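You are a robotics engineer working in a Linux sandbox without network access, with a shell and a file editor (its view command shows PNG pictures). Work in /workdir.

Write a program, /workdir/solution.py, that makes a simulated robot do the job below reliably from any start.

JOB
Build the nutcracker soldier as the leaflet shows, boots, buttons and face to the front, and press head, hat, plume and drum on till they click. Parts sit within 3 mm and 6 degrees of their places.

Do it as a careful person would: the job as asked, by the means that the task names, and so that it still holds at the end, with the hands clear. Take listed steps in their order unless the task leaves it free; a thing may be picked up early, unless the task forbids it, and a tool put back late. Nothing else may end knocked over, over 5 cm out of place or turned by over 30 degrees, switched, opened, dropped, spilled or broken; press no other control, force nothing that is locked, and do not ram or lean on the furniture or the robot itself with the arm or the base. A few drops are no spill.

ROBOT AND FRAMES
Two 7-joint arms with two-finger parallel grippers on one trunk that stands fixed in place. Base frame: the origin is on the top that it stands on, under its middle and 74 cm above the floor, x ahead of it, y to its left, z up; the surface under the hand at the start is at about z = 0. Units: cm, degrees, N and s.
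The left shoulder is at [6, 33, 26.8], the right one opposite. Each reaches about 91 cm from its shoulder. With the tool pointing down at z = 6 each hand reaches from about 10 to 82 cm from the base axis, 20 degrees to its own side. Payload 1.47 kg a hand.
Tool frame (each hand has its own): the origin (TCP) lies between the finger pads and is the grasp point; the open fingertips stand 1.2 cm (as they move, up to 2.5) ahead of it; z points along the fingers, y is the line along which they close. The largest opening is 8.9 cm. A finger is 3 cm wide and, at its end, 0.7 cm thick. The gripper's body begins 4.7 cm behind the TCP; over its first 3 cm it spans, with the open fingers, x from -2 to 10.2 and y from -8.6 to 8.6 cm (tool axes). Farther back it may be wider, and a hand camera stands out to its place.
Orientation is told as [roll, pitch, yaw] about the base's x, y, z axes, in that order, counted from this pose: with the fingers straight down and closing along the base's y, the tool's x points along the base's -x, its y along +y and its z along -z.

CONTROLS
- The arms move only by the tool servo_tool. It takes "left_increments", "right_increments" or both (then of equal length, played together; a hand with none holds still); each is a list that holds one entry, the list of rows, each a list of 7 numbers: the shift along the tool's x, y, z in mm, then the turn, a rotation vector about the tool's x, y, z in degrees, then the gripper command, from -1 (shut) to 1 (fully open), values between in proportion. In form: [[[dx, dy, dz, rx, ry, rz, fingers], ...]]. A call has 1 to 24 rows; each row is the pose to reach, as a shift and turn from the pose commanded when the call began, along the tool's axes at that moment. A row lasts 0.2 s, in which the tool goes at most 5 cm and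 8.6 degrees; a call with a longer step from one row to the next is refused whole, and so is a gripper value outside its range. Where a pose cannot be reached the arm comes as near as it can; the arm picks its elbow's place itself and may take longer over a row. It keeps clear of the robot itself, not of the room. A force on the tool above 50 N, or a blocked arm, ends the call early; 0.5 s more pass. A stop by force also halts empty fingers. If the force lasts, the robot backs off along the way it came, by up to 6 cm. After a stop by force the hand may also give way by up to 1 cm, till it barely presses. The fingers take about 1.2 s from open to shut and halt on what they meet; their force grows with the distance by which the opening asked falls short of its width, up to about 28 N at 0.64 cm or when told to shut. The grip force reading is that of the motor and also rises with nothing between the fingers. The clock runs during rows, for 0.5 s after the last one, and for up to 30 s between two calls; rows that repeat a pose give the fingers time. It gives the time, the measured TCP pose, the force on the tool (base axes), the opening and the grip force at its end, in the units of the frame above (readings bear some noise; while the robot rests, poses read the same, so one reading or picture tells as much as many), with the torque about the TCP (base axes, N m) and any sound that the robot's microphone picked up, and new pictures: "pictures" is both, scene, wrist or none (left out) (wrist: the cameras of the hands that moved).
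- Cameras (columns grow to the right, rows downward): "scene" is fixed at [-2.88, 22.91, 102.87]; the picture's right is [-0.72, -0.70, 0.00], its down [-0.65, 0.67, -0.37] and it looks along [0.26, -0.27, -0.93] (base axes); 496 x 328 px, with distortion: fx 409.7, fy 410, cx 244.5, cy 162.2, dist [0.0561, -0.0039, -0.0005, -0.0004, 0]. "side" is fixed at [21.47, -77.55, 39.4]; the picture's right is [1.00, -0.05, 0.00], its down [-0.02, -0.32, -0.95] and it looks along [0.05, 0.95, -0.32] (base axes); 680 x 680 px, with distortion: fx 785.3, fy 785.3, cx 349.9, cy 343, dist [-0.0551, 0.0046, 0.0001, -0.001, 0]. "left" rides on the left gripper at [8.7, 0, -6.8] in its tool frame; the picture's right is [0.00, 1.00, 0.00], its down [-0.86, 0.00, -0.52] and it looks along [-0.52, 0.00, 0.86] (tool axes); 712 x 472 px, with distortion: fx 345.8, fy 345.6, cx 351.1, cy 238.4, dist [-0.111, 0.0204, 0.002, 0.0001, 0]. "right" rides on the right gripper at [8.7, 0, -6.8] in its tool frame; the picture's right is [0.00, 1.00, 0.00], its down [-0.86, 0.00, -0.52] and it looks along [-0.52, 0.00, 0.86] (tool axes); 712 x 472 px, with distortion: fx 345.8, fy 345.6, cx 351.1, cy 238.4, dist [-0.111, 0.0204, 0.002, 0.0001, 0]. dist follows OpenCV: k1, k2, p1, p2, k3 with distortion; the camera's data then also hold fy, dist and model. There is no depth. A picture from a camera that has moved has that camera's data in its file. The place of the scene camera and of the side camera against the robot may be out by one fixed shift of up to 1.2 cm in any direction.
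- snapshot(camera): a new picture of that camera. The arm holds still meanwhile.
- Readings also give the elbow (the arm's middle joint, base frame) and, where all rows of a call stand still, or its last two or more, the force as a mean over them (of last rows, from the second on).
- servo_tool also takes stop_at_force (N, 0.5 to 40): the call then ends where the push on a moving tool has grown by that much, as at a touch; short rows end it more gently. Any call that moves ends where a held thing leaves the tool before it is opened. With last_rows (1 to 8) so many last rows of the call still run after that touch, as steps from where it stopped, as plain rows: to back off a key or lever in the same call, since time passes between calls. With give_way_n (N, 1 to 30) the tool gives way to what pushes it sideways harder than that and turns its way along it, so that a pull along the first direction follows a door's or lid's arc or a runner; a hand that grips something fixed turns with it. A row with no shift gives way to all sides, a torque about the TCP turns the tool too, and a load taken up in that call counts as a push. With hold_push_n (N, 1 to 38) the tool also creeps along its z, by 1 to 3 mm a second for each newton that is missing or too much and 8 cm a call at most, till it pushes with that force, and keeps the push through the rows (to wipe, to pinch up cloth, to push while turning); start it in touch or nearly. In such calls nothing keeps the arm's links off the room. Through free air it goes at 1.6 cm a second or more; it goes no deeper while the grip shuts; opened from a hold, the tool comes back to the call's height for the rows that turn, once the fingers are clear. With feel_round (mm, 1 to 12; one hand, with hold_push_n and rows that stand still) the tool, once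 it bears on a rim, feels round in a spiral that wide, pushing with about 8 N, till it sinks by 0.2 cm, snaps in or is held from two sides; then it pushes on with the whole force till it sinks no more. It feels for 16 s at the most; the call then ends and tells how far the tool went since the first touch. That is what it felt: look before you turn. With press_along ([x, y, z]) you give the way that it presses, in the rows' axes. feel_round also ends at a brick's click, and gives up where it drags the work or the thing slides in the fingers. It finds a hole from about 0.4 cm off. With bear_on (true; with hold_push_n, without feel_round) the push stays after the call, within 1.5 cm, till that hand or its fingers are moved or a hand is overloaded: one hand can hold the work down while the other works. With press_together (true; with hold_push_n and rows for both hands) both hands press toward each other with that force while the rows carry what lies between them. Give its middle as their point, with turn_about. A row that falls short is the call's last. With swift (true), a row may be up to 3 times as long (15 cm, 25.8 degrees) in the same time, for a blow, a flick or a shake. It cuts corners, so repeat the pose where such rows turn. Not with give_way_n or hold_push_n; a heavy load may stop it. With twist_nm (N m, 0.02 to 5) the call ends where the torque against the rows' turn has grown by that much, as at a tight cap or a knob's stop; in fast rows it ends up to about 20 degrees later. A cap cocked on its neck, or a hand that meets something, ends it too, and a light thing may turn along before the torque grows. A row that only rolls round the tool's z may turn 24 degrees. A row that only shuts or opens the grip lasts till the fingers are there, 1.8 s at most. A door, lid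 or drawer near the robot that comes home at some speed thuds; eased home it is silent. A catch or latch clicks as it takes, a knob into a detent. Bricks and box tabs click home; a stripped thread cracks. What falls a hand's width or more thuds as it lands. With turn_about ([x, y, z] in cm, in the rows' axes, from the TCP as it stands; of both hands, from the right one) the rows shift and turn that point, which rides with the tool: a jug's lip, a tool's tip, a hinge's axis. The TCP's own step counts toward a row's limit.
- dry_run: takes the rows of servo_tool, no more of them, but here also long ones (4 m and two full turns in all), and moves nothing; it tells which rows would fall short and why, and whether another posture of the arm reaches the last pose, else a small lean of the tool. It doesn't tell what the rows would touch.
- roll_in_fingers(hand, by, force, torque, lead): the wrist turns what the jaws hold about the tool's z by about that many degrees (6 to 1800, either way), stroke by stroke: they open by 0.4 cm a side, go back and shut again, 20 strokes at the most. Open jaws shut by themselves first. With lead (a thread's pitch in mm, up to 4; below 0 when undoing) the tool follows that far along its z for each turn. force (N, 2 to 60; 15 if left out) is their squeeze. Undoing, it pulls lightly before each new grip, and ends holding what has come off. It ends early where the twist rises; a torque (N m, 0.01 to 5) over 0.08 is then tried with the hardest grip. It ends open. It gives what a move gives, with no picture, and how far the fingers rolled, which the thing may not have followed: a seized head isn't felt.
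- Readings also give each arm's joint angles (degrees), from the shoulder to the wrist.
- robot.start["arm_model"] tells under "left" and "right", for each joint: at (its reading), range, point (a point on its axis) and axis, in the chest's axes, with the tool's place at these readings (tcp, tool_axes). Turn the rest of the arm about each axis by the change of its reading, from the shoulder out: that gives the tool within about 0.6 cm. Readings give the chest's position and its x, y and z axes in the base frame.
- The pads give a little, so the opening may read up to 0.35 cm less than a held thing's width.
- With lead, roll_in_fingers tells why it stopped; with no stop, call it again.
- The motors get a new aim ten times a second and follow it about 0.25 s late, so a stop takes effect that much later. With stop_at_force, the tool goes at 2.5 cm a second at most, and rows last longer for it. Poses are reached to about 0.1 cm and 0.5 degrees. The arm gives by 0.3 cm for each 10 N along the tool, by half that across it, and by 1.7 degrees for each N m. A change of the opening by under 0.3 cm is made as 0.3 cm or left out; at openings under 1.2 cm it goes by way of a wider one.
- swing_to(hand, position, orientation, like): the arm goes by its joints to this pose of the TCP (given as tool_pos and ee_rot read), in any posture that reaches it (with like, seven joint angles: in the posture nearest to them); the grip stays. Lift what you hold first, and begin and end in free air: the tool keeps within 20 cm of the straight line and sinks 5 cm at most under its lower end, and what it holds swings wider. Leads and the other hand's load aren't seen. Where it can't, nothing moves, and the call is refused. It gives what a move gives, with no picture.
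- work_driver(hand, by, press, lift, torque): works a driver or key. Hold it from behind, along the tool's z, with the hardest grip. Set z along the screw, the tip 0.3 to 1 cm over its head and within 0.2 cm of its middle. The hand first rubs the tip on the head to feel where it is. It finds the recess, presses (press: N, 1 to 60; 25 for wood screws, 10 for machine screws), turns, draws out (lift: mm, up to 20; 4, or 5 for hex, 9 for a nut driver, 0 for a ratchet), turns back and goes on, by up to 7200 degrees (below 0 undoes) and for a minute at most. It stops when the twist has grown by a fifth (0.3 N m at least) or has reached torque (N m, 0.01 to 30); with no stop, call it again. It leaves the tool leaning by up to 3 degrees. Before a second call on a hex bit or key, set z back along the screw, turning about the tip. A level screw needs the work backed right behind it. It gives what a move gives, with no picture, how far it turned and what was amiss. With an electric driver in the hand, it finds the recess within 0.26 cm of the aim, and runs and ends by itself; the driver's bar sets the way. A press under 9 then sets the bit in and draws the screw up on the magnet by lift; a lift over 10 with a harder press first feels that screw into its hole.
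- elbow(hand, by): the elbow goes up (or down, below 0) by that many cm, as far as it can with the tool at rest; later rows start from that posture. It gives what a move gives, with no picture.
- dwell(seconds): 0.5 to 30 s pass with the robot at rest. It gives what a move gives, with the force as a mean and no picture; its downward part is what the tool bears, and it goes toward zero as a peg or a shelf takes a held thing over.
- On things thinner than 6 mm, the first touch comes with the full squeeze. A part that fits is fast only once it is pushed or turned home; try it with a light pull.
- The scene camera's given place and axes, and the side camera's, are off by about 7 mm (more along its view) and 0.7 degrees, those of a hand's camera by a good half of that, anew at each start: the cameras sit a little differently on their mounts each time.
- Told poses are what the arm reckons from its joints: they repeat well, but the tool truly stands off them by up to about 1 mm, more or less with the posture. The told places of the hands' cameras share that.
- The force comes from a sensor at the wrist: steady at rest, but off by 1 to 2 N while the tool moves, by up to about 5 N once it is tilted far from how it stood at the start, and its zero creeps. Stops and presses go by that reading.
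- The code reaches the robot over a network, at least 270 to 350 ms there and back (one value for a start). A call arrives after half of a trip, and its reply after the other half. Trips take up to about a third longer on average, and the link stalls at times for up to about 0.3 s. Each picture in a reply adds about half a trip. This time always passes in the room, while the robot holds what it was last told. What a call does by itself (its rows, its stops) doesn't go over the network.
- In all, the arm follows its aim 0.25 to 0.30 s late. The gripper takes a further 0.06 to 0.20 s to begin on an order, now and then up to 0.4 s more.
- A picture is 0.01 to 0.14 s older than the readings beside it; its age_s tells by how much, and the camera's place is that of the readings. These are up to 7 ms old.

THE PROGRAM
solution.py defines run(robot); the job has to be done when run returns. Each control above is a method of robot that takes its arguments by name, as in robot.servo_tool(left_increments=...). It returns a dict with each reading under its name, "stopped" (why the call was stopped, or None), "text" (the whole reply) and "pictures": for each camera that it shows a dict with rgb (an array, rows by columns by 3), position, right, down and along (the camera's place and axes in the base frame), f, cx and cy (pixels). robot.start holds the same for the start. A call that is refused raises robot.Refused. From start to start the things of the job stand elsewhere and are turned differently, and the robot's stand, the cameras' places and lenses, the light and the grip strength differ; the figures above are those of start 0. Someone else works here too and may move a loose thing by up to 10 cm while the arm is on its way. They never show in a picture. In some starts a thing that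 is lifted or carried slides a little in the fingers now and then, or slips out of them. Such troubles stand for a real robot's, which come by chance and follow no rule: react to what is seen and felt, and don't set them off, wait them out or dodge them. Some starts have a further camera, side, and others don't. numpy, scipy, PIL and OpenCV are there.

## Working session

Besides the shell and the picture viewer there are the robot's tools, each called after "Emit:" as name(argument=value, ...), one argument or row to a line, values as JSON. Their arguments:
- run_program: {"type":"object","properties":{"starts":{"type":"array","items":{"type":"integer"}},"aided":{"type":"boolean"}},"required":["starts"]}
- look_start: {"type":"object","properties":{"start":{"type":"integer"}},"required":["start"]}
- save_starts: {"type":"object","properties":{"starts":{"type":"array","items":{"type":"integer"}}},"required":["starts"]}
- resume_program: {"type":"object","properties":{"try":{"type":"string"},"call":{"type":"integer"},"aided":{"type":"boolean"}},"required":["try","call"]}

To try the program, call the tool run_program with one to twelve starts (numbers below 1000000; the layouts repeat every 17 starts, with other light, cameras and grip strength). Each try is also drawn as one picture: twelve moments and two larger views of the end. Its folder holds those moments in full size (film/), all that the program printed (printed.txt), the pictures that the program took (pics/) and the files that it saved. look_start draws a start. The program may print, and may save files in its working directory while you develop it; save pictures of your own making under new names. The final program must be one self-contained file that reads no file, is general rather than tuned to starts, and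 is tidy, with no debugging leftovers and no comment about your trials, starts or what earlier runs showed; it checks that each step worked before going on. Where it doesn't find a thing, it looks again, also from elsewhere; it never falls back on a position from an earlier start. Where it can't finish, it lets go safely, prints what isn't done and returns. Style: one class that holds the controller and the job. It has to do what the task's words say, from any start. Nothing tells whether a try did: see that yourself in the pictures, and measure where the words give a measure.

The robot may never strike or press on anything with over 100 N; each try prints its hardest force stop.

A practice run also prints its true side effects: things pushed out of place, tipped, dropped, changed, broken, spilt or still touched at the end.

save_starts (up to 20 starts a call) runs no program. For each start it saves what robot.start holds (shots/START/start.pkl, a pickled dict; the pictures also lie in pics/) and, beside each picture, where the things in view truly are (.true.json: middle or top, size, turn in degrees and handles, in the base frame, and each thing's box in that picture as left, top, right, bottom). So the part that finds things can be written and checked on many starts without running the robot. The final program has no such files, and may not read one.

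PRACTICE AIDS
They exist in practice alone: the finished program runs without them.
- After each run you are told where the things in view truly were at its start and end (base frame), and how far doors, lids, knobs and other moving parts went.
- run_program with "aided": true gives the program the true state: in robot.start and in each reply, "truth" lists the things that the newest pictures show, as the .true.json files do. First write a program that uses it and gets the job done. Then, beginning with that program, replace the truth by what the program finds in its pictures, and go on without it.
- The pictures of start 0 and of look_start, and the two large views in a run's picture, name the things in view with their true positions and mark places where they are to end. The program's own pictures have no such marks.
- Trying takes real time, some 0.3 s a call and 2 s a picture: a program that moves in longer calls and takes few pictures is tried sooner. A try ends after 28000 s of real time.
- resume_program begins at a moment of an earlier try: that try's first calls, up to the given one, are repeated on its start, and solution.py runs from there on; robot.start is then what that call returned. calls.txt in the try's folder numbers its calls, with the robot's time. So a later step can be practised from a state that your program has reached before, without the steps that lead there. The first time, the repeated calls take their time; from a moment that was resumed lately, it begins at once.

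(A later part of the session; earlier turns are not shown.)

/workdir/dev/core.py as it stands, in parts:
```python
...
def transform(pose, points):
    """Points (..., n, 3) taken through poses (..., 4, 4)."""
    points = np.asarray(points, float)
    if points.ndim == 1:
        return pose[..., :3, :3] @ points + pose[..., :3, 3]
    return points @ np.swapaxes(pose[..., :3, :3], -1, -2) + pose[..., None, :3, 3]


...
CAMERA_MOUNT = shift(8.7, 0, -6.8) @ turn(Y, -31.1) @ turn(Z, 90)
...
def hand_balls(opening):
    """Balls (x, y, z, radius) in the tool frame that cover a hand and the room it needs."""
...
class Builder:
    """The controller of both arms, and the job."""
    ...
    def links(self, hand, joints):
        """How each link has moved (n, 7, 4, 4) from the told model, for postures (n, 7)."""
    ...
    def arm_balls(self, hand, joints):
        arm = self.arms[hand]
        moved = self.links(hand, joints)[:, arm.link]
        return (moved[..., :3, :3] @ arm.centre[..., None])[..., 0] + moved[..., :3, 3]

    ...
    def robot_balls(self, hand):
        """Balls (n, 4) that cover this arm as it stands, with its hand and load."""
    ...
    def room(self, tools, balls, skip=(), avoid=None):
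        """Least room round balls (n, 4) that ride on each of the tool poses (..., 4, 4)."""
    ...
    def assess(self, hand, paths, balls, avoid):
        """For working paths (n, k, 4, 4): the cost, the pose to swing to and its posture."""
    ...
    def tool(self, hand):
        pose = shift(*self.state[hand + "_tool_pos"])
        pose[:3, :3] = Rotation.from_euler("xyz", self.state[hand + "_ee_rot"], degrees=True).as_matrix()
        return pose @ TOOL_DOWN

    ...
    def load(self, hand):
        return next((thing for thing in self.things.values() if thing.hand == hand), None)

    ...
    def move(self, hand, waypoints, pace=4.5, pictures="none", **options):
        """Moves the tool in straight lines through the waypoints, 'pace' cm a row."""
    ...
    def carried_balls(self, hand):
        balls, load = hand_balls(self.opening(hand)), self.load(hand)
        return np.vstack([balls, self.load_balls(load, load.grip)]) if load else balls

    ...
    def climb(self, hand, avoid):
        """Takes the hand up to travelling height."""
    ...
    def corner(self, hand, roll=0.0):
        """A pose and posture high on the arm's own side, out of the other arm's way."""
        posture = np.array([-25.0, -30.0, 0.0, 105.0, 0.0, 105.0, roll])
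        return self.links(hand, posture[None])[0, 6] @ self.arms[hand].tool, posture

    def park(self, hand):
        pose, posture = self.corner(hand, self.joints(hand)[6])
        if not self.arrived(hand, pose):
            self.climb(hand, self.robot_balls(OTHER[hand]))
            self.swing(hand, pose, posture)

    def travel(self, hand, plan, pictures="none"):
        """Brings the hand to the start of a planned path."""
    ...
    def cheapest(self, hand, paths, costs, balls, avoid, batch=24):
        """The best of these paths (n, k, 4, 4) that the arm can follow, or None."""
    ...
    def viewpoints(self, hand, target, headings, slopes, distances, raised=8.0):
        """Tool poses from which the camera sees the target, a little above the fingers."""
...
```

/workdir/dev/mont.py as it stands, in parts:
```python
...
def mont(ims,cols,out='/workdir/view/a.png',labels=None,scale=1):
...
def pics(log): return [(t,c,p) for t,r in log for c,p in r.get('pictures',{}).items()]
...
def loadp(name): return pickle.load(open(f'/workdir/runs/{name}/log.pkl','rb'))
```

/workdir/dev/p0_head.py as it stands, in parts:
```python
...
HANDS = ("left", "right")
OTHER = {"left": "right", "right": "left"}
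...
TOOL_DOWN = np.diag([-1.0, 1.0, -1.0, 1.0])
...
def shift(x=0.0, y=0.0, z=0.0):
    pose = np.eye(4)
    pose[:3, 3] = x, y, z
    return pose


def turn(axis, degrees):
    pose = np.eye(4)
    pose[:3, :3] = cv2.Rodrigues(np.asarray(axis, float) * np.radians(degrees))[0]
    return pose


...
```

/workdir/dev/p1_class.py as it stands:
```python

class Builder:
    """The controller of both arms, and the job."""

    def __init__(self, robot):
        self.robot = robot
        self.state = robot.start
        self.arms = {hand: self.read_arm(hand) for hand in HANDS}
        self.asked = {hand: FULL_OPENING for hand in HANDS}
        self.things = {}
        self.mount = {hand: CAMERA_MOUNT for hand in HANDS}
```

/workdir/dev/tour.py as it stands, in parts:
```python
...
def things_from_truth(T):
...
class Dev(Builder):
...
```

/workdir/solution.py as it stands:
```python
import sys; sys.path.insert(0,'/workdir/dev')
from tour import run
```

View /workdir/view/a.png

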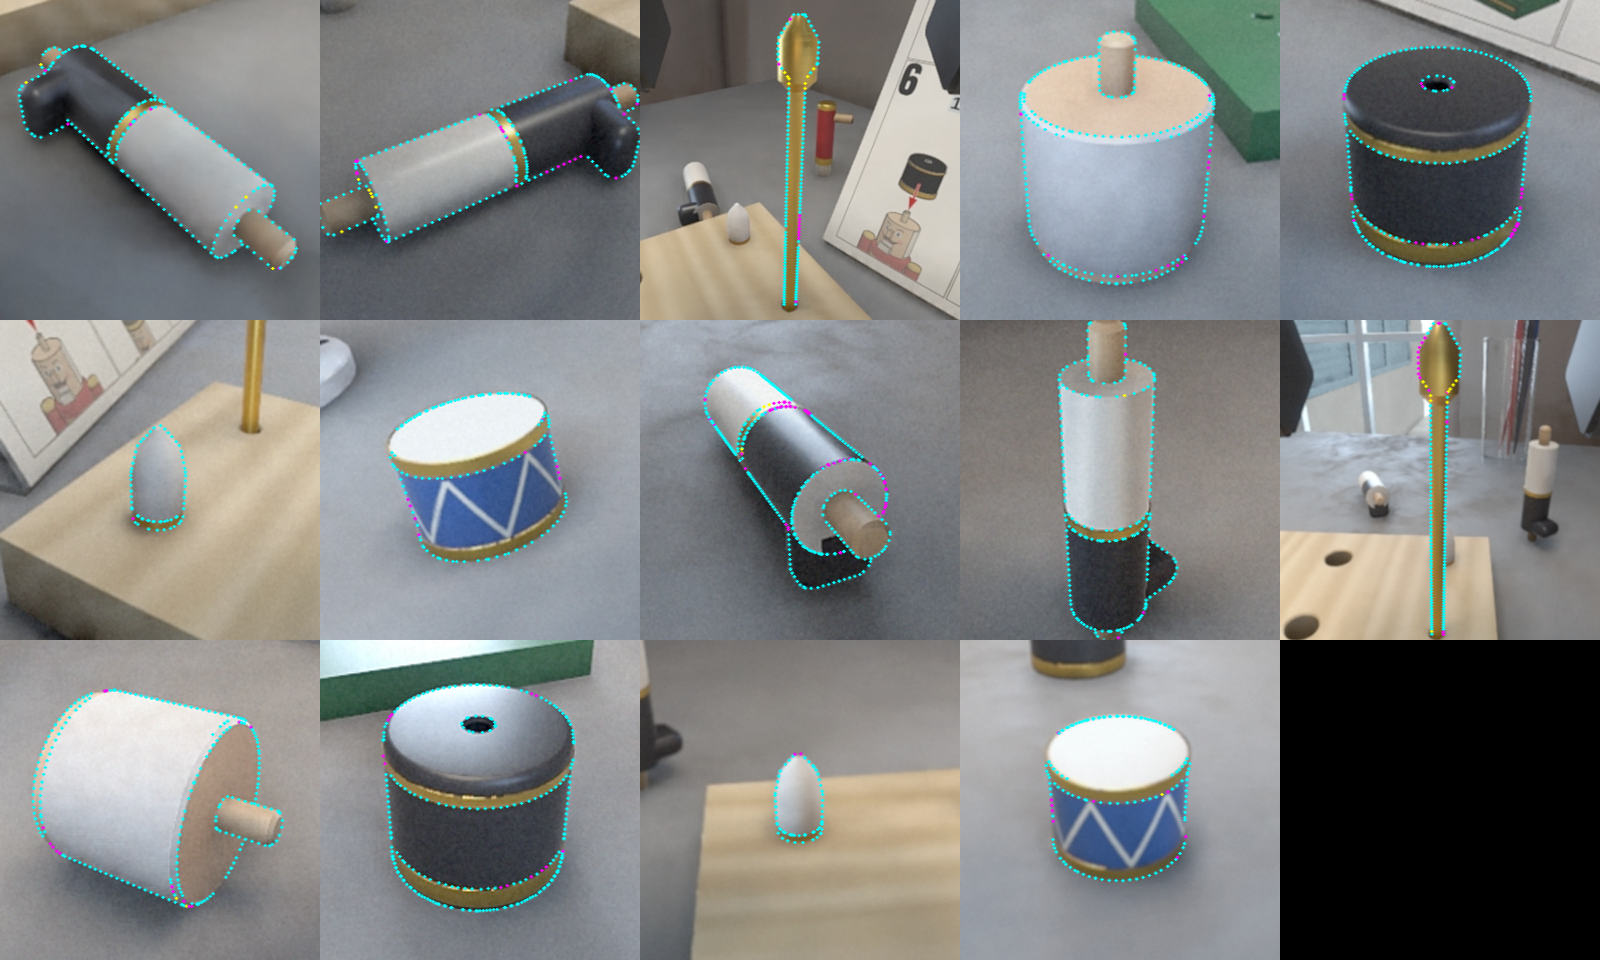

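View /workdir/view/b.png

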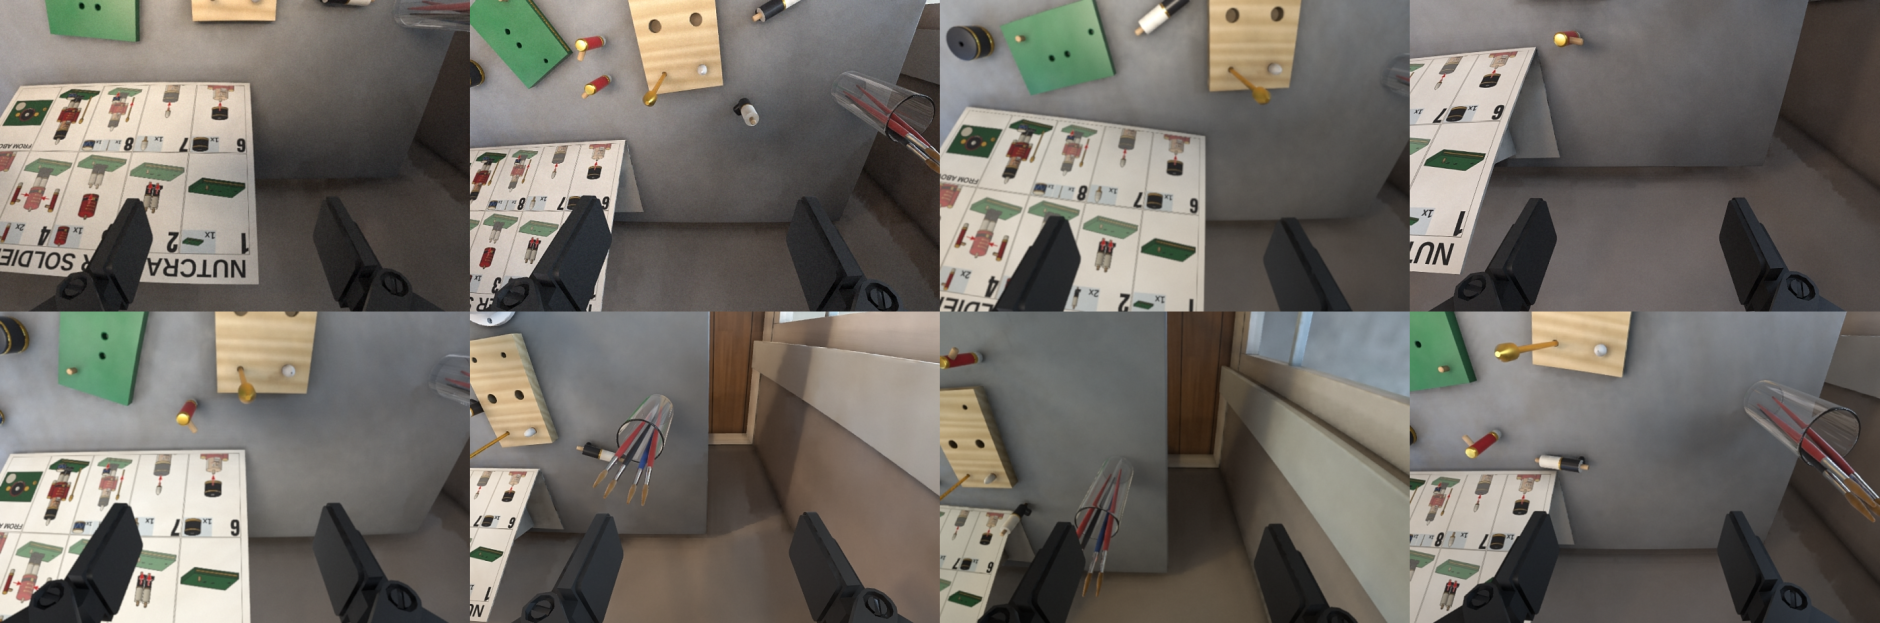

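```bash
cd /workdir/dev; cat > t7.py <<'E'
from core import *
import pickle
st=pickle.load(open('/workdir/shots/0/start.pkl','rb'))
b=Builder(Record(start=st)); np.set_printoptions(precision=1,suppress=True,linewidth=150)
for q in ([-25,-30,0,105,0,105,0],[-75,-20,0,105,0,105,0],[-60,-25,0,70,0,95,0],[-75,-15,0,60,0,75,0],[-60,-20,0,85,0,105,0],[-50,-25,0,85,0,110,0]):
    q=np.array(q,float); T=b.links('left',q[None])[0,6]@b.arms['left'].tool; B=b.arm_balls('left',q[None])[0]
    print(q,T[:3,3],T[:3,2],'cam',transform(T,[9.5,0,-8]),'min',(B-5.4).min(0),'max',(B+5.4).max(0))
for s in range(17):
    st=pickle.load(open(f'/workdir/shots/{s}/start.pkl','rb')); print(s,st['left_tool_pos'],st['right_tool_pos'],end=' ')
print()
far=np.array([[0,0,200,1.]])
for h,sg in (('left',1),('right',-1)):
  for tgt,az,el,d in [((28,20,0),0,72,46),((10,20,0),180,62,46),((26,8,0),-90,55,52),((30,34,0),90,62,46),((30,30,0),180,85,44),((25,30,0),-135,65,46),((25,30,0),135,65,46)]:
    P,g=b.viewpoints(h,np.array(tgt)*[1,sg,1],[az*sg],[el],[d],raised=4); c,e,q=b.assess(h,P[:,None],hand_balls(8.9),far)
    low=(transform(P[0],hand_balls(8.9)[:,:3])[:,2]-hand_balls(8.9)[:,3]).min()
    print(h,tgt,az,el,'tool',P[0,:3,3],P[0,:3,2],'cam',(P[0]@CAMERA_MOUNT)[:3,3],'low %.1f'%low,c,q[0])
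E
python t7.py
```

```text
[-25. -30.   0. 105.   0. 105.   0.] [31.9 45.1 46.5] [-0.  0. -1.] cam [40.5 49.1 54.5] min [-12.3  18.   21.4] max [37.3 53.1 76.9]
[-75. -20.   0. 105.   0. 105.   0.] [14.2 63.5 41.2] [-0.  -0.2 -1. ] cam [16.9 73.9 47.5] min [-9.2 19.4 21.4] max [20.7 73.1 72.2]
[-60. -25.   0.  70.   0.  95.   0.] [22.4 61.4 71.3] [ 0.3  0.6 -0.8] cam [23.5 63.3 83.5] min [-11.4  18.5  21.4] max [21.2 55.4 95.8]
[-75. -15.   0.  60.   0.  75.   0.] [16.7 73.  80.4] [ 0.2  0.8 -0.5] cam [16.1 70.9 92.6] min [-8.6 21.4 21.4] max [20.3 61.3 98.3]
[-60. -20.   0.  85.   0. 105.   0.] [23.2 62.8 54.7] [ 0.1  0.2 -1. ] cam [27.2 69.7 64.2] min [-9.6 20.2 21.4] max [26.8 65.2 84.7]
[-50. -25.   0.  85.   0. 110.   0.] [25.2 55.9 56.4] [ 0.1  0.1 -1. ] cam [30.4 62.  66. ] min [-11.1  19.5  21.4] max [28.4 58.6 86.4]
0 [41.0, 21.53, 32.54] [43.09, -16.85, 28.93] 1 [42.52, 18.26, 27.23] [42.23, -18.94, 28.71] 2 [37.2, 34.35, 32.75] [38.72, -5.89, 32.21] 3 [39.97, 47.51, 37.39] [46.26, -0.55, 33.24] 4 [37.02, 12.73, 30.39] [36.71, -13.59, 35.24] 5 [34.1, 19.16, 35.57] [38.05, -9.15, 31.28] 6 [46.6, 35.4, 29.32] [38.56, -7.06, 32.6] 7 [36.14, 15.02, 36.5] [36.99, -13.04, 33.25] 8 [42.74, 17.77, 26.52] [37.75, -10.33, 35.03] 9 [37.78, 26.8, 30.85] [45.2, -9.65, 26.91] 10 [24.58, 68.51, 35.72] [46.22, 0.78, 35.59] 11 [23.16, 69.23, 37.33] [39.07, 1.23, 36.92] 12 [29.1, 65.75, 31.56] [37.9, -9.82, 36.62] 13 [44.15, 48.13, 26.93] [46.27, -0.72, 34.95] 14 [44.21, 46.41, 26.81] [46.06, -4.49, 27.09] 15 [33.99, 31.43, 34.4] [46.25, -1.59, 30.39] 16 [40.38, 22.63, 31.41] [37.91, -9.9, 31.29] 
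left (28, 20, 0) 0 72 tool [21.3 20.  35.7] [-0.2  0.  -1. ] cam [13.8 20.  43.7] low 34.2 [0.] [  35.3  -47.1   -0.9  132.6    4.6  101.9 -144.6]
left (10, 20, 0) 180 62 tool [22.8 20.  34. ] [-0. -0. -1.] cam [31.6 20.  40.6] low 32.7 [0.] [ 37.2 -51.9  -0.1 138.6   0.5  94.   37.2]
left (26, 8, 0) -90 55 tool [26.  28.3 37.1] [ 0.  -0.1 -1. ] cam [26.  37.8 42.6] low 35.7 [0.] [  6.  -53.1  -1.3 134.5   6.9  97.8  96.2]
left (30, 34, 0) 90 62 tool [30.  21.2 34. ] [-0.  0. -1.] cam [30.  12.4 40.6] low 32.7 [0.] [ 26.7 -40.9   0.1 133.4  -0.7  88.  -63.2]
left (30, 30, 0) 180 85 tool [28.3 30.  34.3] [ 0.4 -0.  -0.9] cam [33.8 30.  43.8] low 32.6 [0.] [ 10.9 -71.7   0.6 152.2  -3.7  77.8  11.3]
left (25, 30, 0) -135 65 tool [32.8 37.8 34.6] [ 0.  0. -1.] cam [38.7 43.7 41.7] low 33.3 [0.] [ -9.3 -41.7   0.2 133.2  -1.1  86.8  35.9]
left (25, 30, 0) 135 65 tool [32.8 22.2 34.6] [ 0. -0. -1.] cam [38.7 16.3 41.7] low 33.3 [0.] [ 21.4 -38.6  -0.1 131.5   0.8  85.1 -23.8]
right (28, 20, 0) 0 72 tool [ 21.3 -20.   35.7] [-0.2  0.  -1. ] cam [ 13.8 -20.   43.7] low 34.2 [0.] [  35.3  -47.1   -0.9  132.6    4.6  101.9 -144.6]
right (10, 20, 0) 180 62 tool [ 22.8 -20.   34. ] [-0. -0. -1.] cam [ 31.6 -20.   40.6] low 32.7 [0.] [ 37.3 -51.8  -0.1 138.6   0.5  94.   37.2]
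right (26, 8, 0) -90 55 tool [ 26.  -28.3  37.1] [-0.   0.1 -1. ] cam [ 26.  -37.8  42.6] low 35.7 [0.] [  6.1 -53.1  -1.3 134.5   6.9  97.8  96.3]
right (30, 34, 0) 90 62 tool [ 30.  -21.2  34. ] [ 0. -0. -1.] cam [ 30.  -12.4  40.6] low 32.7 [0.] [ 26.7 -40.9   0.1 133.3  -0.7  88.  -63.2]
right (30, 30, 0) 180 85 tool [ 28.3 -30.   34.3] [ 0.4  0.  -0.9] cam [ 33.8 -30.   43.8] low 32.6 [0.] [ 11.  -71.7   0.6 152.1  -3.7  77.8  11.4]
right (25, 30, 0) -135 65 tool [ 32.8 -37.8  34.6] [ 0. -0. -1.] cam [ 38.7 -43.7  41.7] low 33.3 [0.] [ -9.2 -41.7   0.2 133.2  -1.1  86.8  35.9]
right (25, 30, 0) 135 65 tool [ 32.8 -22.2  34.6] [ 0.  0. -1.] cam [ 38.7 -16.3  41.7] low 33.3 [0.] [ 21.4 -38.5  -0.1 131.5   0.8  85.1 -23.7]
```

```bash
cd /workdir/dev; sed -i 's/posture = np.array(\[-25.0, -30.0, 0.0, 105.0, 0.0, 105.0, roll\])/posture = np.array([-60.0, -25.0, 0.0, 85.0, 0.0, 110.0, roll])/' p2_motion.py; cat p0_head.py p1_class.py p2_motion.py > core.py
cat > survey.py <<'E'
from tour import *
def run(robot):
    b=Dev(robot); T=robot.start['truth']; b.tag='up'
    try:
        for h in HANDS:
            P=b.tool(h); b.move(h,[shift(z=max(37-P[2,3],0.1))@P])
        b.park('right')
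        for h,sg in (('left',1),('right',-1)):
            b.park(OTHER[h]); b.tag='survey'
            for x,y,yaw in ((24,14,0),(28,24,90),(32,22,180),(28,32,270)):
                P=shift(x,y*sg,36)@turn(Z,yaw*sg)@TOOL_DOWN
                pl=b.cheapest(h,P[None,None],np.zeros(1),b.carried_balls(h),b.robot_balls(OTHER[h]))
                ok=pl and b.travel(h,pl,'wrist')
                if not ok: print('fail',h,yaw)
        print('survey clock',b.state['clock'])
        if not any('rack' in t['name'] for t in T): T=T+[dict(name='drying rack',centre=[36.5,27,1.2],size=[12,20,2.4],yaw=-90,tilt=0)]
        allT=[t for _,r in b.log for t in r.get('truth',[])]; T=list({(t['name'],round(t['centre'][0]/2),round(t['centre'][1]/2)):t for t in allT}.values())
        b.things=things_from_truth(T); c=[t for t in b.things.values() if 'plinth' in t.name][0].c
        b.tag='plinth'
        for h,sg in (('right',-1),('left',1)):
            b.park(OTHER[h])
            for az in (-40,-140):
                P,g=b.viewpoints(h,c,sg*az+np.array([0,-20,20]),[50,60],[18,22]); balls=b.carried_balls(h)
                cost=abs(g[:,0]-sg*az)/20+(g[:,1]-50)/10+(g[:,2]-18)/3; cost[b.room(P,balls)<1]=np.inf
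                pl=b.cheapest(h,P[:,None],cost,balls,b.robot_balls(OTHER[h]))
                if not(pl and b.travel(h,pl,'wrist')): print('fail',h,az)
        b.climb(h,b.robot_balls(OTHER[h]))
        print('clock',b.state['clock'],'real',round(time.time()-b.t0))
    finally:
        pickle.dump(b.log,open('log.pkl','wb'))
E
printf "import sys\nsys.path.insert(0,'/workdir/dev')\nfrom survey import run\n" > ../solution.py; python -c "import survey"; (for i in $(seq 1 40); do free -m | sed -n 2p; sleep 8; done > /tmp/mem.txt &)
```

```text
(no output)
```

Emit:
run_program(
  starts=[0,1,3,5,6,8,9,10,11,12,13,14],
  aided=true,
)

```text
start 0: the program ran to its end; ended at 116 s after 45 calls; force stops 0; side effects: none; picture: runs/006_start0/film.png
truly, at the start (base frame, cm): nutcracker plinth middle [27.9, 0.7, 1.6], turned -99.0 degrees; booted leg middle [27.8, 38.4, 1.1], turned 180.0 degrees; booted leg middle [21.4, 11.7, 4.8], turned -87.0 degrees; soldier coat middle [13.2, -0.2, 3.9], turned -19.0 degrees; soldier arm middle [4.2, 7.6, 3.7], turned 60.0 degrees; soldier arm middle [20.4, 35.2, 0.7], turned -81.0 degrees; gilt staff middle [28.7, 19.1, 8.3], turned -90.0 degrees; soldier head middle [18.4, -24.3, 2.6], turned -114.0 degrees; soldier hat middle [13.3, -13.8, 1.9], turned -120.0 degrees; hat plume middle [28.5, 25.0, 3.2], turned -90.0 degrees; toy drum middle [35.1, -27.6, 1.4], turned -72.0 degrees; nutcracker leaflet middle [50.3, 3.5, 13.3], turned -91.0 degrees; art brush middle [29.0, 48.2, 12.6], turned -72.0 degrees; art brush middle [30.0, 48.8, 12.6], turned -40.0 degrees; art brush middle [30.5, 50.5, 12.6], turned 8.0 degrees; drying rack middle [21.5, 22.0, 1.2], turned -90.0 degrees
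truly, at the end (base frame, cm): nutcracker plinth middle [27.9, 0.7, 1.6], turned -99.0 degrees; booted leg middle [27.8, 38.4, 1.1], turned 180.0 degrees; booted leg middle [21.4, 11.7, 4.8], turned -87.0 degrees; soldier coat middle [13.2, -0.2, 3.9], turned -19.0 degrees; soldier arm middle [4.2, 7.6, 3.7], turned 60.0 degrees; soldier arm middle [20.4, 35.2, 0.7], turned -81.0 degrees; gilt staff middle [28.7, 19.1, 8.3], turned -90.0 degrees; soldier head middle [18.4, -24.3, 2.6], turned -114.0 degrees; soldier hat middle [13.3, -13.8, 1.9], turned -120.0 degrees; hat plume middle [28.5, 25.0, 3.2], turned -90.0 degrees; toy drum middle [35.1, -27.6, 1.4], turned -72.0 degrees; nutcracker leaflet middle [50.3, 3.5, 13.3], turned -91.0 degrees; drying rack middle [21.5, 22.0, 1.2], turned -90.0 degrees
survey clock 64.7
clock 115.6 real 287

start 1: the program ran to its end; ended at 112 s after 45 calls; force stops 0; side effects: none; picture: runs/006_start1/film.png
truly, at the start (base frame, cm): nutcracker plinth middle [38.7, -1.9, 1.6], turned -80.0 degrees; booted leg middle [46.2, 21.0, 1.1], turned 170.0 degrees; booted leg middle [18.6, 22.6, 4.8], turned -32.0 degrees; soldier coat middle [13.8, 5.1, 3.9], turned -91.0 degrees; soldier arm middle [21.7, 6.0, 3.7], turned 104.0 degrees; soldier arm middle [29.1, 38.7, 3.7], turned 48.0 degrees; gilt staff middle [42.2, 25.1, 8.3], turned -88.0 degrees; soldier head middle [25.3, -11.0, 1.9], turned -147.0 degrees; soldier hat middle [40.5, -14.4, 1.9], turned -161.0 degrees; hat plume middle [41.8, 30.9, 3.2], turned -88.0 degrees; toy drum middle [29.6, -22.5, 1.4], turned -117.0 degrees; nutcracker leaflet middle [57.6, 7.2, 13.3], turned -89.0 degrees; drying rack middle [34.9, 27.7, 1.2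], turned -88.0 degrees; wood stain tin middle [36.5, -44.0, 5.9], turned -105.0 degrees; art brush middle [39.0, 53.2, 12.6], turned -72.0 degrees; art brush middle [40.0, 53.8, 12.6], turned -40.0 degrees
truly, at the end (base frame, cm): nutcracker plinth middle [38.7, -1.9, 1.6], turned -80.0 degrees; booted leg middle [46.2, 21.0, 1.1], turned 170.0 degrees; booted leg middle [18.6, 22.6, 4.8], turned -32.0 degrees; soldier coat middle [13.8, 5.1, 3.9], turned -91.0 degrees; soldier arm middle [21.7, 6.0, 3.7], turned 104.0 degrees; soldier arm middle [29.1, 38.7, 3.7], turned 48.0 degrees; gilt staff middle [42.2, 25.1, 8.3], turned -88.0 degrees; soldier head middle [25.3, -11.0, 1.9], turned -147.0 degrees; soldier hat middle [40.5, -14.4, 1.9], turned -161.0 degrees; hat plume middle [41.8, 30.9, 3.2], turned -88.0 degrees; toy drum middle [29.6, -22.5, 1.4], turned -117.0 degrees; nutcracker leaflet middle [57.6, 7.2, 13.3], turned -89.0 degrees; drying rack middle [34.9, 27.7, 1.2], turned -88.0 degrees
survey clock 64.1
clock 111.8 real 243

start 3: the program ran to its end; ended at 111 s after 45 calls; force stops 0; side effects: none; picture: runs/006_start3/film.png
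truly, at the start (base frame, cm): nutcracker plinth middle [34.3, 11.5, 1.6], turned 119.0 degrees; booted leg middle [45.9, 28.8, 1.1], turned -124.0 degrees; booted leg middle [29.0, 27.7, 4.8], turned 74.0 degrees; soldier coat middle [19.9, -18.1, 3.9], turned -44.0 degrees; soldier arm middle [46.7, 51.1, 3.7], turned 119.0 degrees; soldier arm middle [48.4, 45.0, 3.7], turned -19.0 degrees; gilt staff middle [41.8, 35.6, 8.3], turned -91.0 degrees; soldier head middle [25.2, -5.8, 1.9], turned 70.0 degrees; soldier hat middle [42.6, -3.8, 1.9], turned 138.0 degrees; hat plume middle [41.8, 41.5, 3.2], turned -91.0 degrees; toy drum middle [35.9, -16.7, 1.4], turned 6.0 degrees; art brush middle [44.0, 63.2, 12.6], turned -72.0 degrees; art brush middle [45.0, 63.8, 12.6], turned -40.0 degrees; art brush middle [45.5, 65.5, 12.6], turned 8.0 degrees; art brush middle [44.8, 66.5, 12.5], turned 5.0 degrees; nutcracker leaflet middle [64.1, 15.8, 13.3], turned -90.0 degrees
truly, at the end (base frame, cm): nutcracker plinth middle [34.3, 11.5, 1.6], turned 119.0 degrees; booted leg middle [45.9, 28.8, 1.1], turned -124.0 degrees; booted leg middle [29.0, 27.7, 4.8], turned 74.0 degrees; soldier coat middle [19.9, -18.1, 3.9], turned -44.0 degrees; soldier arm middle [46.7, 51.1, 3.7], turned 119.0 degrees; soldier arm middle [48.4, 45.0, 3.7], turned -19.0 degrees; gilt staff middle [41.8, 35.6, 8.3], turned -91.0 degrees; soldier head middle [25.2, -5.8, 1.9], turned 70.0 degrees; soldier hat middle [42.6, -3.8, 1.9], turned 138.0 degrees; hat plume middle [41.8, 41.5, 3.2], turned -91.0 degrees; toy drum middle [35.9, -16.7, 1.4], turned 6.0 degrees; nutcracker leaflet middle [64.1, 15.8, 13.3], turned -90.0 degrees; drying rack middle [34.7, 38.6, 1.2], turned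 -91.0 degrees
survey clock 65.2
clock 110.8 real 231

start 5: the program ran to its end; ended at 113 s after 45 calls; force stops 0; side effects: none; picture: runs/006_start5/film.png
truly, at the start (base frame, cm): nutcracker plinth middle [35.5, -1.6, 1.6], turned -51.0 degrees; booted leg middle [18.5, 26.1, 2.3], turned 108.0 degrees; booted leg middle [45.1, 18.5, 4.8], turned 63.0 degrees; soldier coat middle [31.8, -35.5, 3.9], turned -39.0 degrees; soldier arm middle [15.0, 4.2, 3.7], turned -111.0 degrees; soldier arm middle [17.7, 17.1, 3.7], turned -109.0 degrees; gilt staff middle [38.1, 22.3, 8.3], turned -90.0 degrees; soldier head middle [24.2, -16.5, 2.6], turned -78.0 degrees; soldier hat middle [21.1, -6.4, 1.9], turned -91.0 degrees; hat plume middle [38.2, 28.3, 3.2], turned -90.0 degrees; toy drum middle [36.0, -18.3, 1.4], turned -80.0 degrees; nutcracker leaflet middle [58.3, 2.9, 13.3], turned -89.0 degrees; drying rack middle [31.1, 25.4, 1.2], turned -90.0 degrees; art brush middle [39.0, 48.2, 12.6], turned -72.0 degrees; art brush middle [40.0, 48.8, 12.6], turned -40.0 degrees; art brush middle [40.5, 50.5, 12.6], turned 8.0 degrees
truly, at the end (base frame, cm): nutcracker plinth middle [35.5, -1.6, 1.6], turned -51.0 degrees; booted leg middle [18.5, 26.1, 2.3], turned 108.0 degrees; booted leg middle [45.1, 18.5, 4.8], turned 63.0 degrees; soldier coat middle [31.8, -35.5, 3.9], turned -39.0 degrees; soldier arm middle [15.0, 4.2, 3.7], turned -111.0 degrees; soldier arm middle [17.7, 17.1, 3.7], turned -109.0 degrees; gilt staff middle [38.1, 22.3, 8.3], turned -90.0 degrees; soldier head middle [24.2, -16.5, 2.6], turned -78.0 degrees; soldier hat middle [21.1, -6.4, 1.9], turned -91.0 degrees; hat plume middle [38.2,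 28.3, 3.2], turned -90.0 degrees; toy drum middle [36.0, -18.3, 1.4], turned -80.0 degrees; nutcracker leaflet middle [58.3, 2.9, 13.3], turned -89.0 degrees; drying rack middle [31.1, 25.4, 1.2], turned -90.0 degrees
survey clock 62.6
clock 113.0 real 259

start 6: the program ran to its end; ended at 115 s after 45 calls; force stops 0; side effects: none; picture: runs/006_start6/film.png
truly, at the start (base frame, cm): nutcracker plinth middle [21.9, 6.6, 1.6], turned -43.0 degrees; booted leg middle [3.0, 10.1, 1.1], turned -59.0 degrees; booted leg middle [9.1, 22.6, 4.8], turned 51.0 degrees; soldier coat middle [-1.7, -13.6, 3.9], turned 137.0 degrees; soldier arm middle [39.3, 26.9, 3.7], turned -100.0 degrees; soldier arm middle [14.1, -10.5, 3.7], turned 150.0 degrees; gilt staff middle [30.7, 22.8, 8.3], turned -92.0 degrees; soldier head middle [16.8, -27.1, 1.9], turned -103.0 degrees; soldier hat middle [27.1, -7.2, 1.9], turned 5.0 degrees; hat plume middle [30.8, 28.7, 3.2], turned -92.0 degrees; toy drum middle [25.8, -22.4, 1.4], turned -103.0 degrees; art brush middle [30.0, 48.8, 12.6], turned -40.0 degrees; art brush middle [29.0, 48.2, 12.6], turned -72.0 degrees; art brush middle [30.5, 50.5, 12.6], turned 8.0 degrees; nutcracker leaflet middle [50.2, -0.8, 13.3], turned -89.0 degrees; art brush middle [29.8, 51.5, 12.5], turned 5.0 degrees
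truly, at the end (base frame, cm): nutcracker plinth middle [21.9, 6.6, 1.6], turned -43.0 degrees; booted leg middle [3.0, 10.1, 1.1], turned -59.0 degrees; booted leg middle [9.1, 22.6, 4.8], turned 51.0 degrees; soldier coat middle [-1.7, -13.6, 3.9], turned 137.0 degrees; soldier arm middle [39.3, 26.9, 3.7], turned -100.0 degrees; soldier arm middle [14.1, -10.5, 3.7], turned 150.0 degrees; gilt staff middle [30.7, 22.8, 8.3], turned -92.0 degrees; soldier head middle [16.8, -27.1, 1.9], turned -103.0 degrees; soldier hat middle [27.1, -7.2, 1.9], turned 5.0 degrees; hat plume middle [30.8, 28.7, 3.2], turned -92.0 degrees; toy drum middle [25.8, -22.4, 1.4], turned -103.0 degrees; drying rack middle [23.6, 26.0, 1.2], turned -92.0 degrees; nutcracker leaflet middle [50.2, -0.8, 13.3], turned -89.0 degrees; art brush middle [29.0, 48.2, 12.6], turned -72.0 degrees
survey clock 64.0
clock 115.1 real 283

start 8: the program ran to its end; ended at 114 s after 45 calls; force stops 0; side effects: none; picture: runs/006_start8/film.png
truly, at the start (base frame, cm): nutcracker plinth middle [34.9, 0.6, 1.6], turned -21.0 degrees; booted leg middle [16.6, 32.3, 1.0], turned -41.0 degrees; booted leg middle [23.5, 11.1, 1.4], turned 141.0 degrees; soldier coat middle [9.9, -16.9, 3.9], turned 149.0 degrees; soldier arm middle [44.2, 12.5, 3.7], turned -151.0 degrees; soldier arm middle [14.4, 2.8, 3.7], turned 0.0 degrees; gilt staff middle [38.7, 19.1, 8.3], turned -90.0 degrees; soldier head middle [26.8, -24.4, 1.9], turned -138.0 degrees; soldier hat middle [32.8, -12.6, 1.9], turned -58.0 degrees; hat plume middle [38.5, 25.0, 3.2], turned -90.0 degrees; toy drum middle [44.0, -22.0, 1.4], turned -97.0 degrees; drying rack middle [31.5, 22.0, 1.2], turned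 -90.0 degrees; nutcracker leaflet middle [60.7, -1.0, 13.3], turned -90.0 degrees; art brush middle [40.0, 48.8, 12.6], turned -40.0 degrees; art brush middle [40.5, 50.5, 12.6], turned 8.0 degrees; art brush middle [39.8, 51.5, 12.5], turned 5.0 degrees
truly, at the end (base frame, cm): nutcracker plinth middle [34.9, 0.6, 1.6], turned -21.0 degrees; booted leg middle [16.6, 32.3, 1.0], turned -41.0 degrees; booted leg middle [23.5, 11.1, 1.4], turned 141.0 degrees; soldier coat middle [9.9, -16.9, 3.9], turned 149.0 degrees; soldier arm middle [44.2, 12.5, 3.7], turned -151.0 degrees; soldier arm middle [14.4, 2.8, 3.7], turned 0.0 degrees; gilt staff middle [38.7, 19.1, 8.3], turned -90.0 degrees; soldier head middle [26.8, -24.4, 1.9], turned -138.0 degrees; soldier hat middle [32.8, -12.6, 1.9], turned -58.0 degrees; hat plume middle [38.5, 25.0, 3.2], turned -90.0 degrees; toy drum middle [44.0, -22.0, 1.4], turned -97.0 degrees; nutcracker leaflet middle [60.7, -1.0, 13.3], turned -90.0 degrees; drying rack middle [31.5, 22.0, 1.2], turned -90.0 degrees
survey clock 63.8
clock 114.1 real 262

start 9: the program ran to its end; ended at 116 s after 45 calls; force stops 0; side effects: none; picture: runs/006_start9/film.png
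truly, at the start (base frame, cm): nutcracker plinth middle [37.0, 6.9, 1.6], turned 22.0 degrees; booted leg middle [45.8, 37.7, 1.1], turned 26.0 degrees; booted leg middle [43.7, 35.9, 4.8], turned -116.0 degrees; soldier coat middle [16.5, 0.2, 3.9], turned -53.0 degrees; soldier arm middle [20.3, 21.2, 3.7], turned 20.0 degrees; soldier arm middle [33.3, 18.8, 3.7], turned -90.0 degrees; gilt staff middle [36.0, 28.8, 8.3], turned -87.0 degrees; soldier head middle [19.0, -15.4, 1.9], turned -175.0 degrees; soldier hat middle [42.7, -8.6, 1.9], turned -5.0 degrees; hat plume middle [35.5, 34.7, 3.2], turned -87.0 degrees; toy drum middle [43.9, -14.9, 1.4], turned -93.0 degrees; nutcracker leaflet middle [60.1, 8.9, 13.3], turned -91.0 degrees; drying rack middle [28.6, 31.3, 1.2], turned -87.0 degrees; art brush middle [39.0, 58.2, 12.6], turned -72.0 degrees; art brush middle [40.0, 58.8, 12.6], turned -40.0 degrees; wood stain tin middle [36.5, -39.0, 5.9], turned -105.0 degrees
truly, at the end (base frame, cm): nutcracker plinth middle [37.0, 6.9, 1.6], turned 22.0 degrees; booted leg middle [45.8, 37.7, 1.1], turned 26.0 degrees; booted leg middle [43.7, 35.9, 4.8], turned -116.0 degrees; soldier coat middle [16.5, 0.2, 3.9], turned -53.0 degrees; soldier arm middle [20.3, 21.2, 3.7], turned 20.0 degrees; soldier arm middle [33.3, 18.8, 3.7], turned -90.0 degrees; gilt staff middle [36.0, 28.8, 8.3], turned -87.0 degrees; soldier head middle [19.0, -15.4, 1.9], turned -175.0 degrees; soldier hat middle [42.7, -8.6, 1.9], turned -5.0 degrees; hat plume middle [35.5, 34.7, 3.2], turned -87.0 degrees; toy drum middle [43.9, -14.9, 1.4], turned -93.0 degrees; nutcracker leaflet middle [60.1, 8.9, 13.3], turned -91.0 degrees; drying rack middle [28.6, 31.3, 1.2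], turned -87.0 degrees
survey clock 64.6
clock 115.4 real 254

start 10: the program ran to its end; ended at 115 s after 45 calls; force stops 0; side effects: none; picture: runs/006_start10/film.png
truly, at the start (base frame, cm): nutcracker plinth middle [27.0, 8.0, 1.6], turned -110.0 degrees; booted leg middle [36.8, 47.7, 1.1], turned 154.0 degrees; booted leg middle [25.6, 24.3, 4.8], turned -32.0 degrees; soldier coat middle [14.5, 1.6, 3.9], turned -159.0 degrees; soldier arm middle [5.6, 22.0, 3.7], turned -87.0 degrees; soldier arm middle [7.8, 15.2, 3.7], turned -139.0 degrees; gilt staff middle [31.5, 29.5, 8.3], turned -86.0 degrees; soldier head middle [7.6, -17.7, 1.9], turned -180.0 degrees; soldier hat middle [30.9, -8.4, 1.9], turned -109.0 degrees; hat plume middle [30.9, 35.3, 3.2], turned -86.0 degrees; toy drum middle [31.3, -19.8, 1.4], turned -73.0 degrees; art brush middle [29.8, 61.5, 12.5], turned 5.0 degrees; art brush middle [30.5, 60.5, 12.6], turned 8.0 degrees; art brush middle [30.0, 58.8, 12.6], turned -40.0 degrees; art brush middle [29.0, 58.2, 12.6], turned -72.0 degrees; nutcracker leaflet middle [50.0, 10.2, 13.3], turned -92.0 degrees
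truly, at the end (base frame, cm): nutcracker plinth middle [27.0, 8.0, 1.6], turned -110.0 degrees; booted leg middle [36.8, 47.7, 1.1], turned 154.0 degrees; booted leg middle [25.6, 24.3, 4.8], turned -32.0 degrees; soldier coat middle [14.5, 1.6, 3.9], turned -159.0 degrees; soldier arm middle [5.6, 22.0, 3.7], turned -87.0 degrees; soldier arm middle [7.8, 15.2, 3.7], turned -139.0 degrees; gilt staff middle [31.5, 29.5, 8.3], turned -86.0 degrees; soldier head middle [7.6, -17.7, 1.9], turned -180.0 degrees; soldier hat middle [30.9, -8.4, 1.9], turned -109.0 degrees; hat plume middle [30.9, 35.3, 3.2], turned -86.0 degrees; toy drum middle [31.3, -19.8, 1.4], turned -73.0 degrees; nutcracker leaflet middle [50.0, 10.2, 13.3], turned -92.0 degrees; drying rack middle [24.1, 31.9, 1.2], turned -86.0 degrees
survey clock 64.9
clock 115.1 real 246

start 11: the program ran to its end; ended at 108 s after 45 calls; force stops 0; side effects: none; picture: runs/006_start11/film.png
truly, at the start (base frame, cm): nutcracker plinth middle [37.8, 7.6, 1.6], turned 8.0 degrees; booted leg middle [20.6, 44.2, 1.0], turned -176.0 degrees; booted leg middle [19.1, 21.4, 1.1], turned -167.0 degrees; soldier coat middle [41.3, 21.6, 3.9], turned 24.0 degrees; soldier arm middle [25.1, 50.5, 3.7], turned -143.0 degrees; soldier arm middle [14.3, 24.8, 3.7], turned -147.0 degrees; gilt staff middle [39.9, 30.2, 8.3], turned -90.0 degrees; soldier head middle [24.1, -18.0, 1.9], turned 114.0 degrees; soldier hat middle [26.0, -5.2, 1.9], turned 45.0 degrees; hat plume middle [39.7, 36.1, 3.2], turned -90.0 degrees; toy drum middle [34.3, -16.7, 1.4], turned -162.0 degrees; art brush middle [39.8, 61.5, 12.5], turned 5.0 degrees; art brush middle [39.0, 58.2, 12.6], turned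 -72.0 degrees; art brush middle [40.5, 60.5, 12.6], turned 8.0 degrees; art brush middle [40.0, 58.8, 12.6], turned -40.0 degrees; nutcracker leaflet middle [58.4, -1.9, 13.3], turned -93.0 degrees
truly, at the end (base frame, cm): nutcracker plinth middle [37.8, 7.6, 1.6], turned 8.0 degrees; booted leg middle [20.6, 44.2, 1.0], turned -176.0 degrees; booted leg middle [19.1, 21.4, 1.1], turned -167.0 degrees; soldier coat middle [41.3, 21.6, 3.9], turned 24.0 degrees; soldier arm middle [25.1, 50.5, 3.7], turned -143.0 degrees; soldier arm middle [14.3, 24.8, 3.7], turned -147.0 degrees; gilt staff middle [39.9, 30.2, 8.3], turned -90.0 degrees; soldier head middle [24.1, -18.0, 1.9], turned 114.0 degrees; soldier hat middle [26.0, -5.2, 1.9], turned 45.0 degrees; hat plume middle [39.7, 36.1, 3.2], turned -90.0 degrees; toy drum middle [34.3, -16.7, 1.4], turned -162.0 degrees; nutcracker leaflet middle [58.4, -1.9, 13.3], turned -93.0 degrees; drying rack middle [32.7, 33.0, 1.2], turned -90.0 degrees
survey clock 61.0
clock 107.6 real 236

start 12: the program ran to its end; ended at 112 s after 45 calls; force stops 0; side effects: none; picture: runs/006_start12/film.png
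truly, at the start (base frame, cm): nutcracker plinth middle [38.0, -0.9, 1.6], turned 2.0 degrees; booted leg middle [30.1, 18.5, 2.8], turned 41.0 degrees; booted leg middle [52.9, 33.1, 4.8], turned 140.0 degrees; soldier coat middle [21.5, -7.9, 3.9], turned -105.0 degrees; soldier arm middle [21.3, 34.7, 3.7], turned -50.0 degrees; soldier arm middle [46.2, 11.4, 3.7], turned 32.0 degrees; gilt staff middle [43.7, 24.1, 8.3], turned -90.0 degrees; soldier head middle [17.4, -16.4, 2.6], turned -105.0 degrees; soldier hat middle [45.2, -12.6, 1.9], turned -88.0 degrees; hat plume middle [43.5, 30.0, 3.2], turned -90.0 degrees; toy drum middle [26.6, -20.9, 1.4], turned -83.0 degrees; art brush middle [44.8, 56.5, 12.5], turned 5.0 degrees; art brush middle [45.5, 55.5, 12.6], turned 8.0 degrees; art brush middle [44.0, 53.2, 12.6], turned -72.0 degrees; art brush middle [45.0, 53.8, 12.6], turned -40.0 degrees; tall glass middle [43.3, 55.1, 7.5], turned -90.0 degrees
truly, at the end (base frame, cm): nutcracker plinth middle [38.0, -0.9, 1.6], turned 2.0 degrees; booted leg middle [30.1, 18.5, 2.8], turned 41.0 degrees; booted leg middle [52.9, 33.1, 4.8], turned 140.0 degrees; soldier coat middle [21.5, -7.9, 3.9], turned -105.0 degrees; soldier arm middle [21.3, 34.7, 3.7], turned -50.0 degrees; soldier arm middle [46.2, 11.4, 3.7], turned 32.0 degrees; gilt staff middle [43.7, 24.1, 8.3], turned -90.0 degrees; soldier head middle [17.4, -16.4, 2.6], turned -105.0 degrees; soldier hat middle [45.2, -12.6, 1.9], turned -88.0 degrees; hat plume middle [43.5, 30.0, 3.2], turned -90.0 degrees; toy drum middle [26.6, -20.9, 1.4], turned -83.0 degrees; nutcracker leaflet middle [63.1, 8.0, 13.3], turned -93.0 degrees; drying rack middle [36.5, 27.0, 1.2], turned -90.0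 degrees
survey clock 63.2
clock 111.4 real 254

start 13: the program ran to its end; ended at 114 s after 45 calls; force stops 0; side effects: none; picture: runs/006_start13/film.png
truly, at the start (base frame, cm): nutcracker plinth middle [18.6, 8.8, 1.6], turned 1.0 degrees; booted leg middle [32.1, 42.8, 3.3], turned 31.0 degrees; booted leg middle [37.4, 25.4, 4.8], turned 71.0 degrees; soldier coat middle [42.5, -21.6, 3.9], turned -164.0 degrees; soldier arm middle [43.4, 38.2, 3.7], turned -71.0 degrees; soldier arm middle [22.7, 20.8, 3.7], turned -75.0 degrees; gilt staff middle [33.7, 34.1, 8.3], turned -90.0 degrees; soldier head middle [22.4, -17.0, 1.9], turned 100.0 degrees; soldier hat middle [18.3, -4.4, 1.9], turned -90.0 degrees; hat plume middle [33.5, 39.9, 3.2], turned -91.0 degrees; toy drum middle [18.0, -11.5, 1.4], turned -57.0 degrees; art brush middle [34.0, 63.2, 12.6], turned -72.0 degrees; art brush middle [35.0, 63.8, 12.6], turned -40.0 degrees; art brush middle [35.5, 65.5, 12.6], turned 8.0 degrees; art brush middle [34.8, 66.5, 12.5], turned 5.0 degrees; nutcracker leaflet middle [51.6, 6.3, 13.3], turned -92.0 degrees
truly, at the end (base frame, cm): nutcracker plinth middle [18.6, 8.8, 1.6], turned 1.0 degrees; booted leg middle [32.1, 42.8, 3.3], turned 31.0 degrees; booted leg middle [37.4, 25.4, 4.8], turned 71.0 degrees; soldier coat middle [42.5, -21.6, 3.9], turned -164.0 degrees; soldier arm middle [43.4, 38.2, 3.7], turned -71.0 degrees; soldier arm middle [22.7, 20.8, 3.7], turned -75.0 degrees; gilt staff middle [33.7, 34.1, 8.3], turned -90.0 degrees; soldier head middle [22.4, -17.0, 1.9], turned 100.0 degrees; soldier hat middle [18.3, -4.4, 1.9], turned -90.0 degrees; hat plume middle [33.5, 39.9, 3.2], turned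 -91.0 degrees; toy drum middle [18.0, -11.5, 1.4], turned -57.0 degrees; nutcracker leaflet middle [51.6, 6.3, 13.3], turned -92.0 degrees; drying rack middle [26.5, 37.0, 1.2], turned -90.0 degrees
survey clock 63.9
clock 113.5 real 283

start 14: the program ran to its end; ended at 115 s after 45 calls; force stops 0; side effects: none; picture: runs/006_start14/film.png
truly, at the start (base frame, cm): nutcracker plinth middle [35.3, 14.5, 1.6], turned 93.0 degrees; booted leg middle [53.7, 33.4, 1.1], turned -3.0 degrees; booted leg middle [24.4, 32.6, 4.8], turned 16.0 degrees; soldier coat middle [31.1, -22.8, 3.9], turned -101.0 degrees; soldier arm middle [19.9, 12.3, 3.7], turned -112.0 degrees; soldier arm middle [48.0, 22.3, 3.7], turned 29.0 degrees; gilt staff middle [35.7, 35.7, 8.3], turned -100.0 degrees; soldier head middle [30.7, -11.3, 1.9], turned -165.0 degrees; soldier hat middle [48.0, 4.4, 1.9], turned -155.0 degrees; hat plume middle [36.6, 41.6, 3.2], turned -100.0 degrees; toy drum middle [46.9, -13.6, 1.4], turned -107.0 degrees; art brush middle [44.0, 63.2, 12.6], turned -72.0 degrees; art brush middle [45.0, 63.8, 12.6], turned -40.0 degrees; art brush middle [45.5, 65.5, 12.6], turned 8.0 degrees; art brush middle [44.8, 66.5, 12.5], turned 5.0 degrees; tall glass middle [43.3, 65.1, 7.5], turned -90.0 degrees
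truly, at the end (base frame, cm): nutcracker plinth middle [35.3, 14.5, 1.6], turned 93.0 degrees; booted leg middle [53.7, 33.4, 1.1], turned -3.0 degrees; booted leg middle [24.4, 32.6, 4.8], turned 16.0 degrees; soldier coat middle [31.1, -22.8, 3.9], turned -101.0 degrees; soldier arm middle [19.9, 12.3, 3.7], turned -112.0 degrees; soldier arm middle [48.0, 22.3, 3.7], turned 29.0 degrees; gilt staff middle [35.7, 35.7, 8.3], turned -100.0 degrees; soldier head middle [30.7, -11.3, 1.9], turned -165.0 degrees; soldier hat middle [48.0, 4.4, 1.9], turned -155.0 degrees; hat plume middle [36.6, 41.6, 3.2], turned -100.0 degrees; toy drum middle [46.9, -13.6, 1.4], turned -107.0 degrees; nutcracker leaflet middle [65.4, 10.7, 13.3], turned -90.0 degrees; drying rack middle [29.2, 39.8, 1.2], turned -100.0 degrees
survey clock 66.9
clock 115.0 real 253
```

```bash
sort -k3 -n /tmp/mem.txt | tail -1; cd /workdir/dev; cat > t6.py <<'E'
from mont import *
P=pics(loadp('006_start10')); Q=pics(loadp('006_start6'))
mont([p['rgb'] for t,c,p in P if t=='survey']+[p['rgb'] for t,c,p in Q if t=='survey'][4:],4,scale=.68)
E
python t6.py; df -h /workdir | tail -1; du -sh ../runs
```

```text
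Mem:            3984        1029        2939          13         234        2955
/dev/vda        252G  2.3G   79G   3% /
479M	../runs
```

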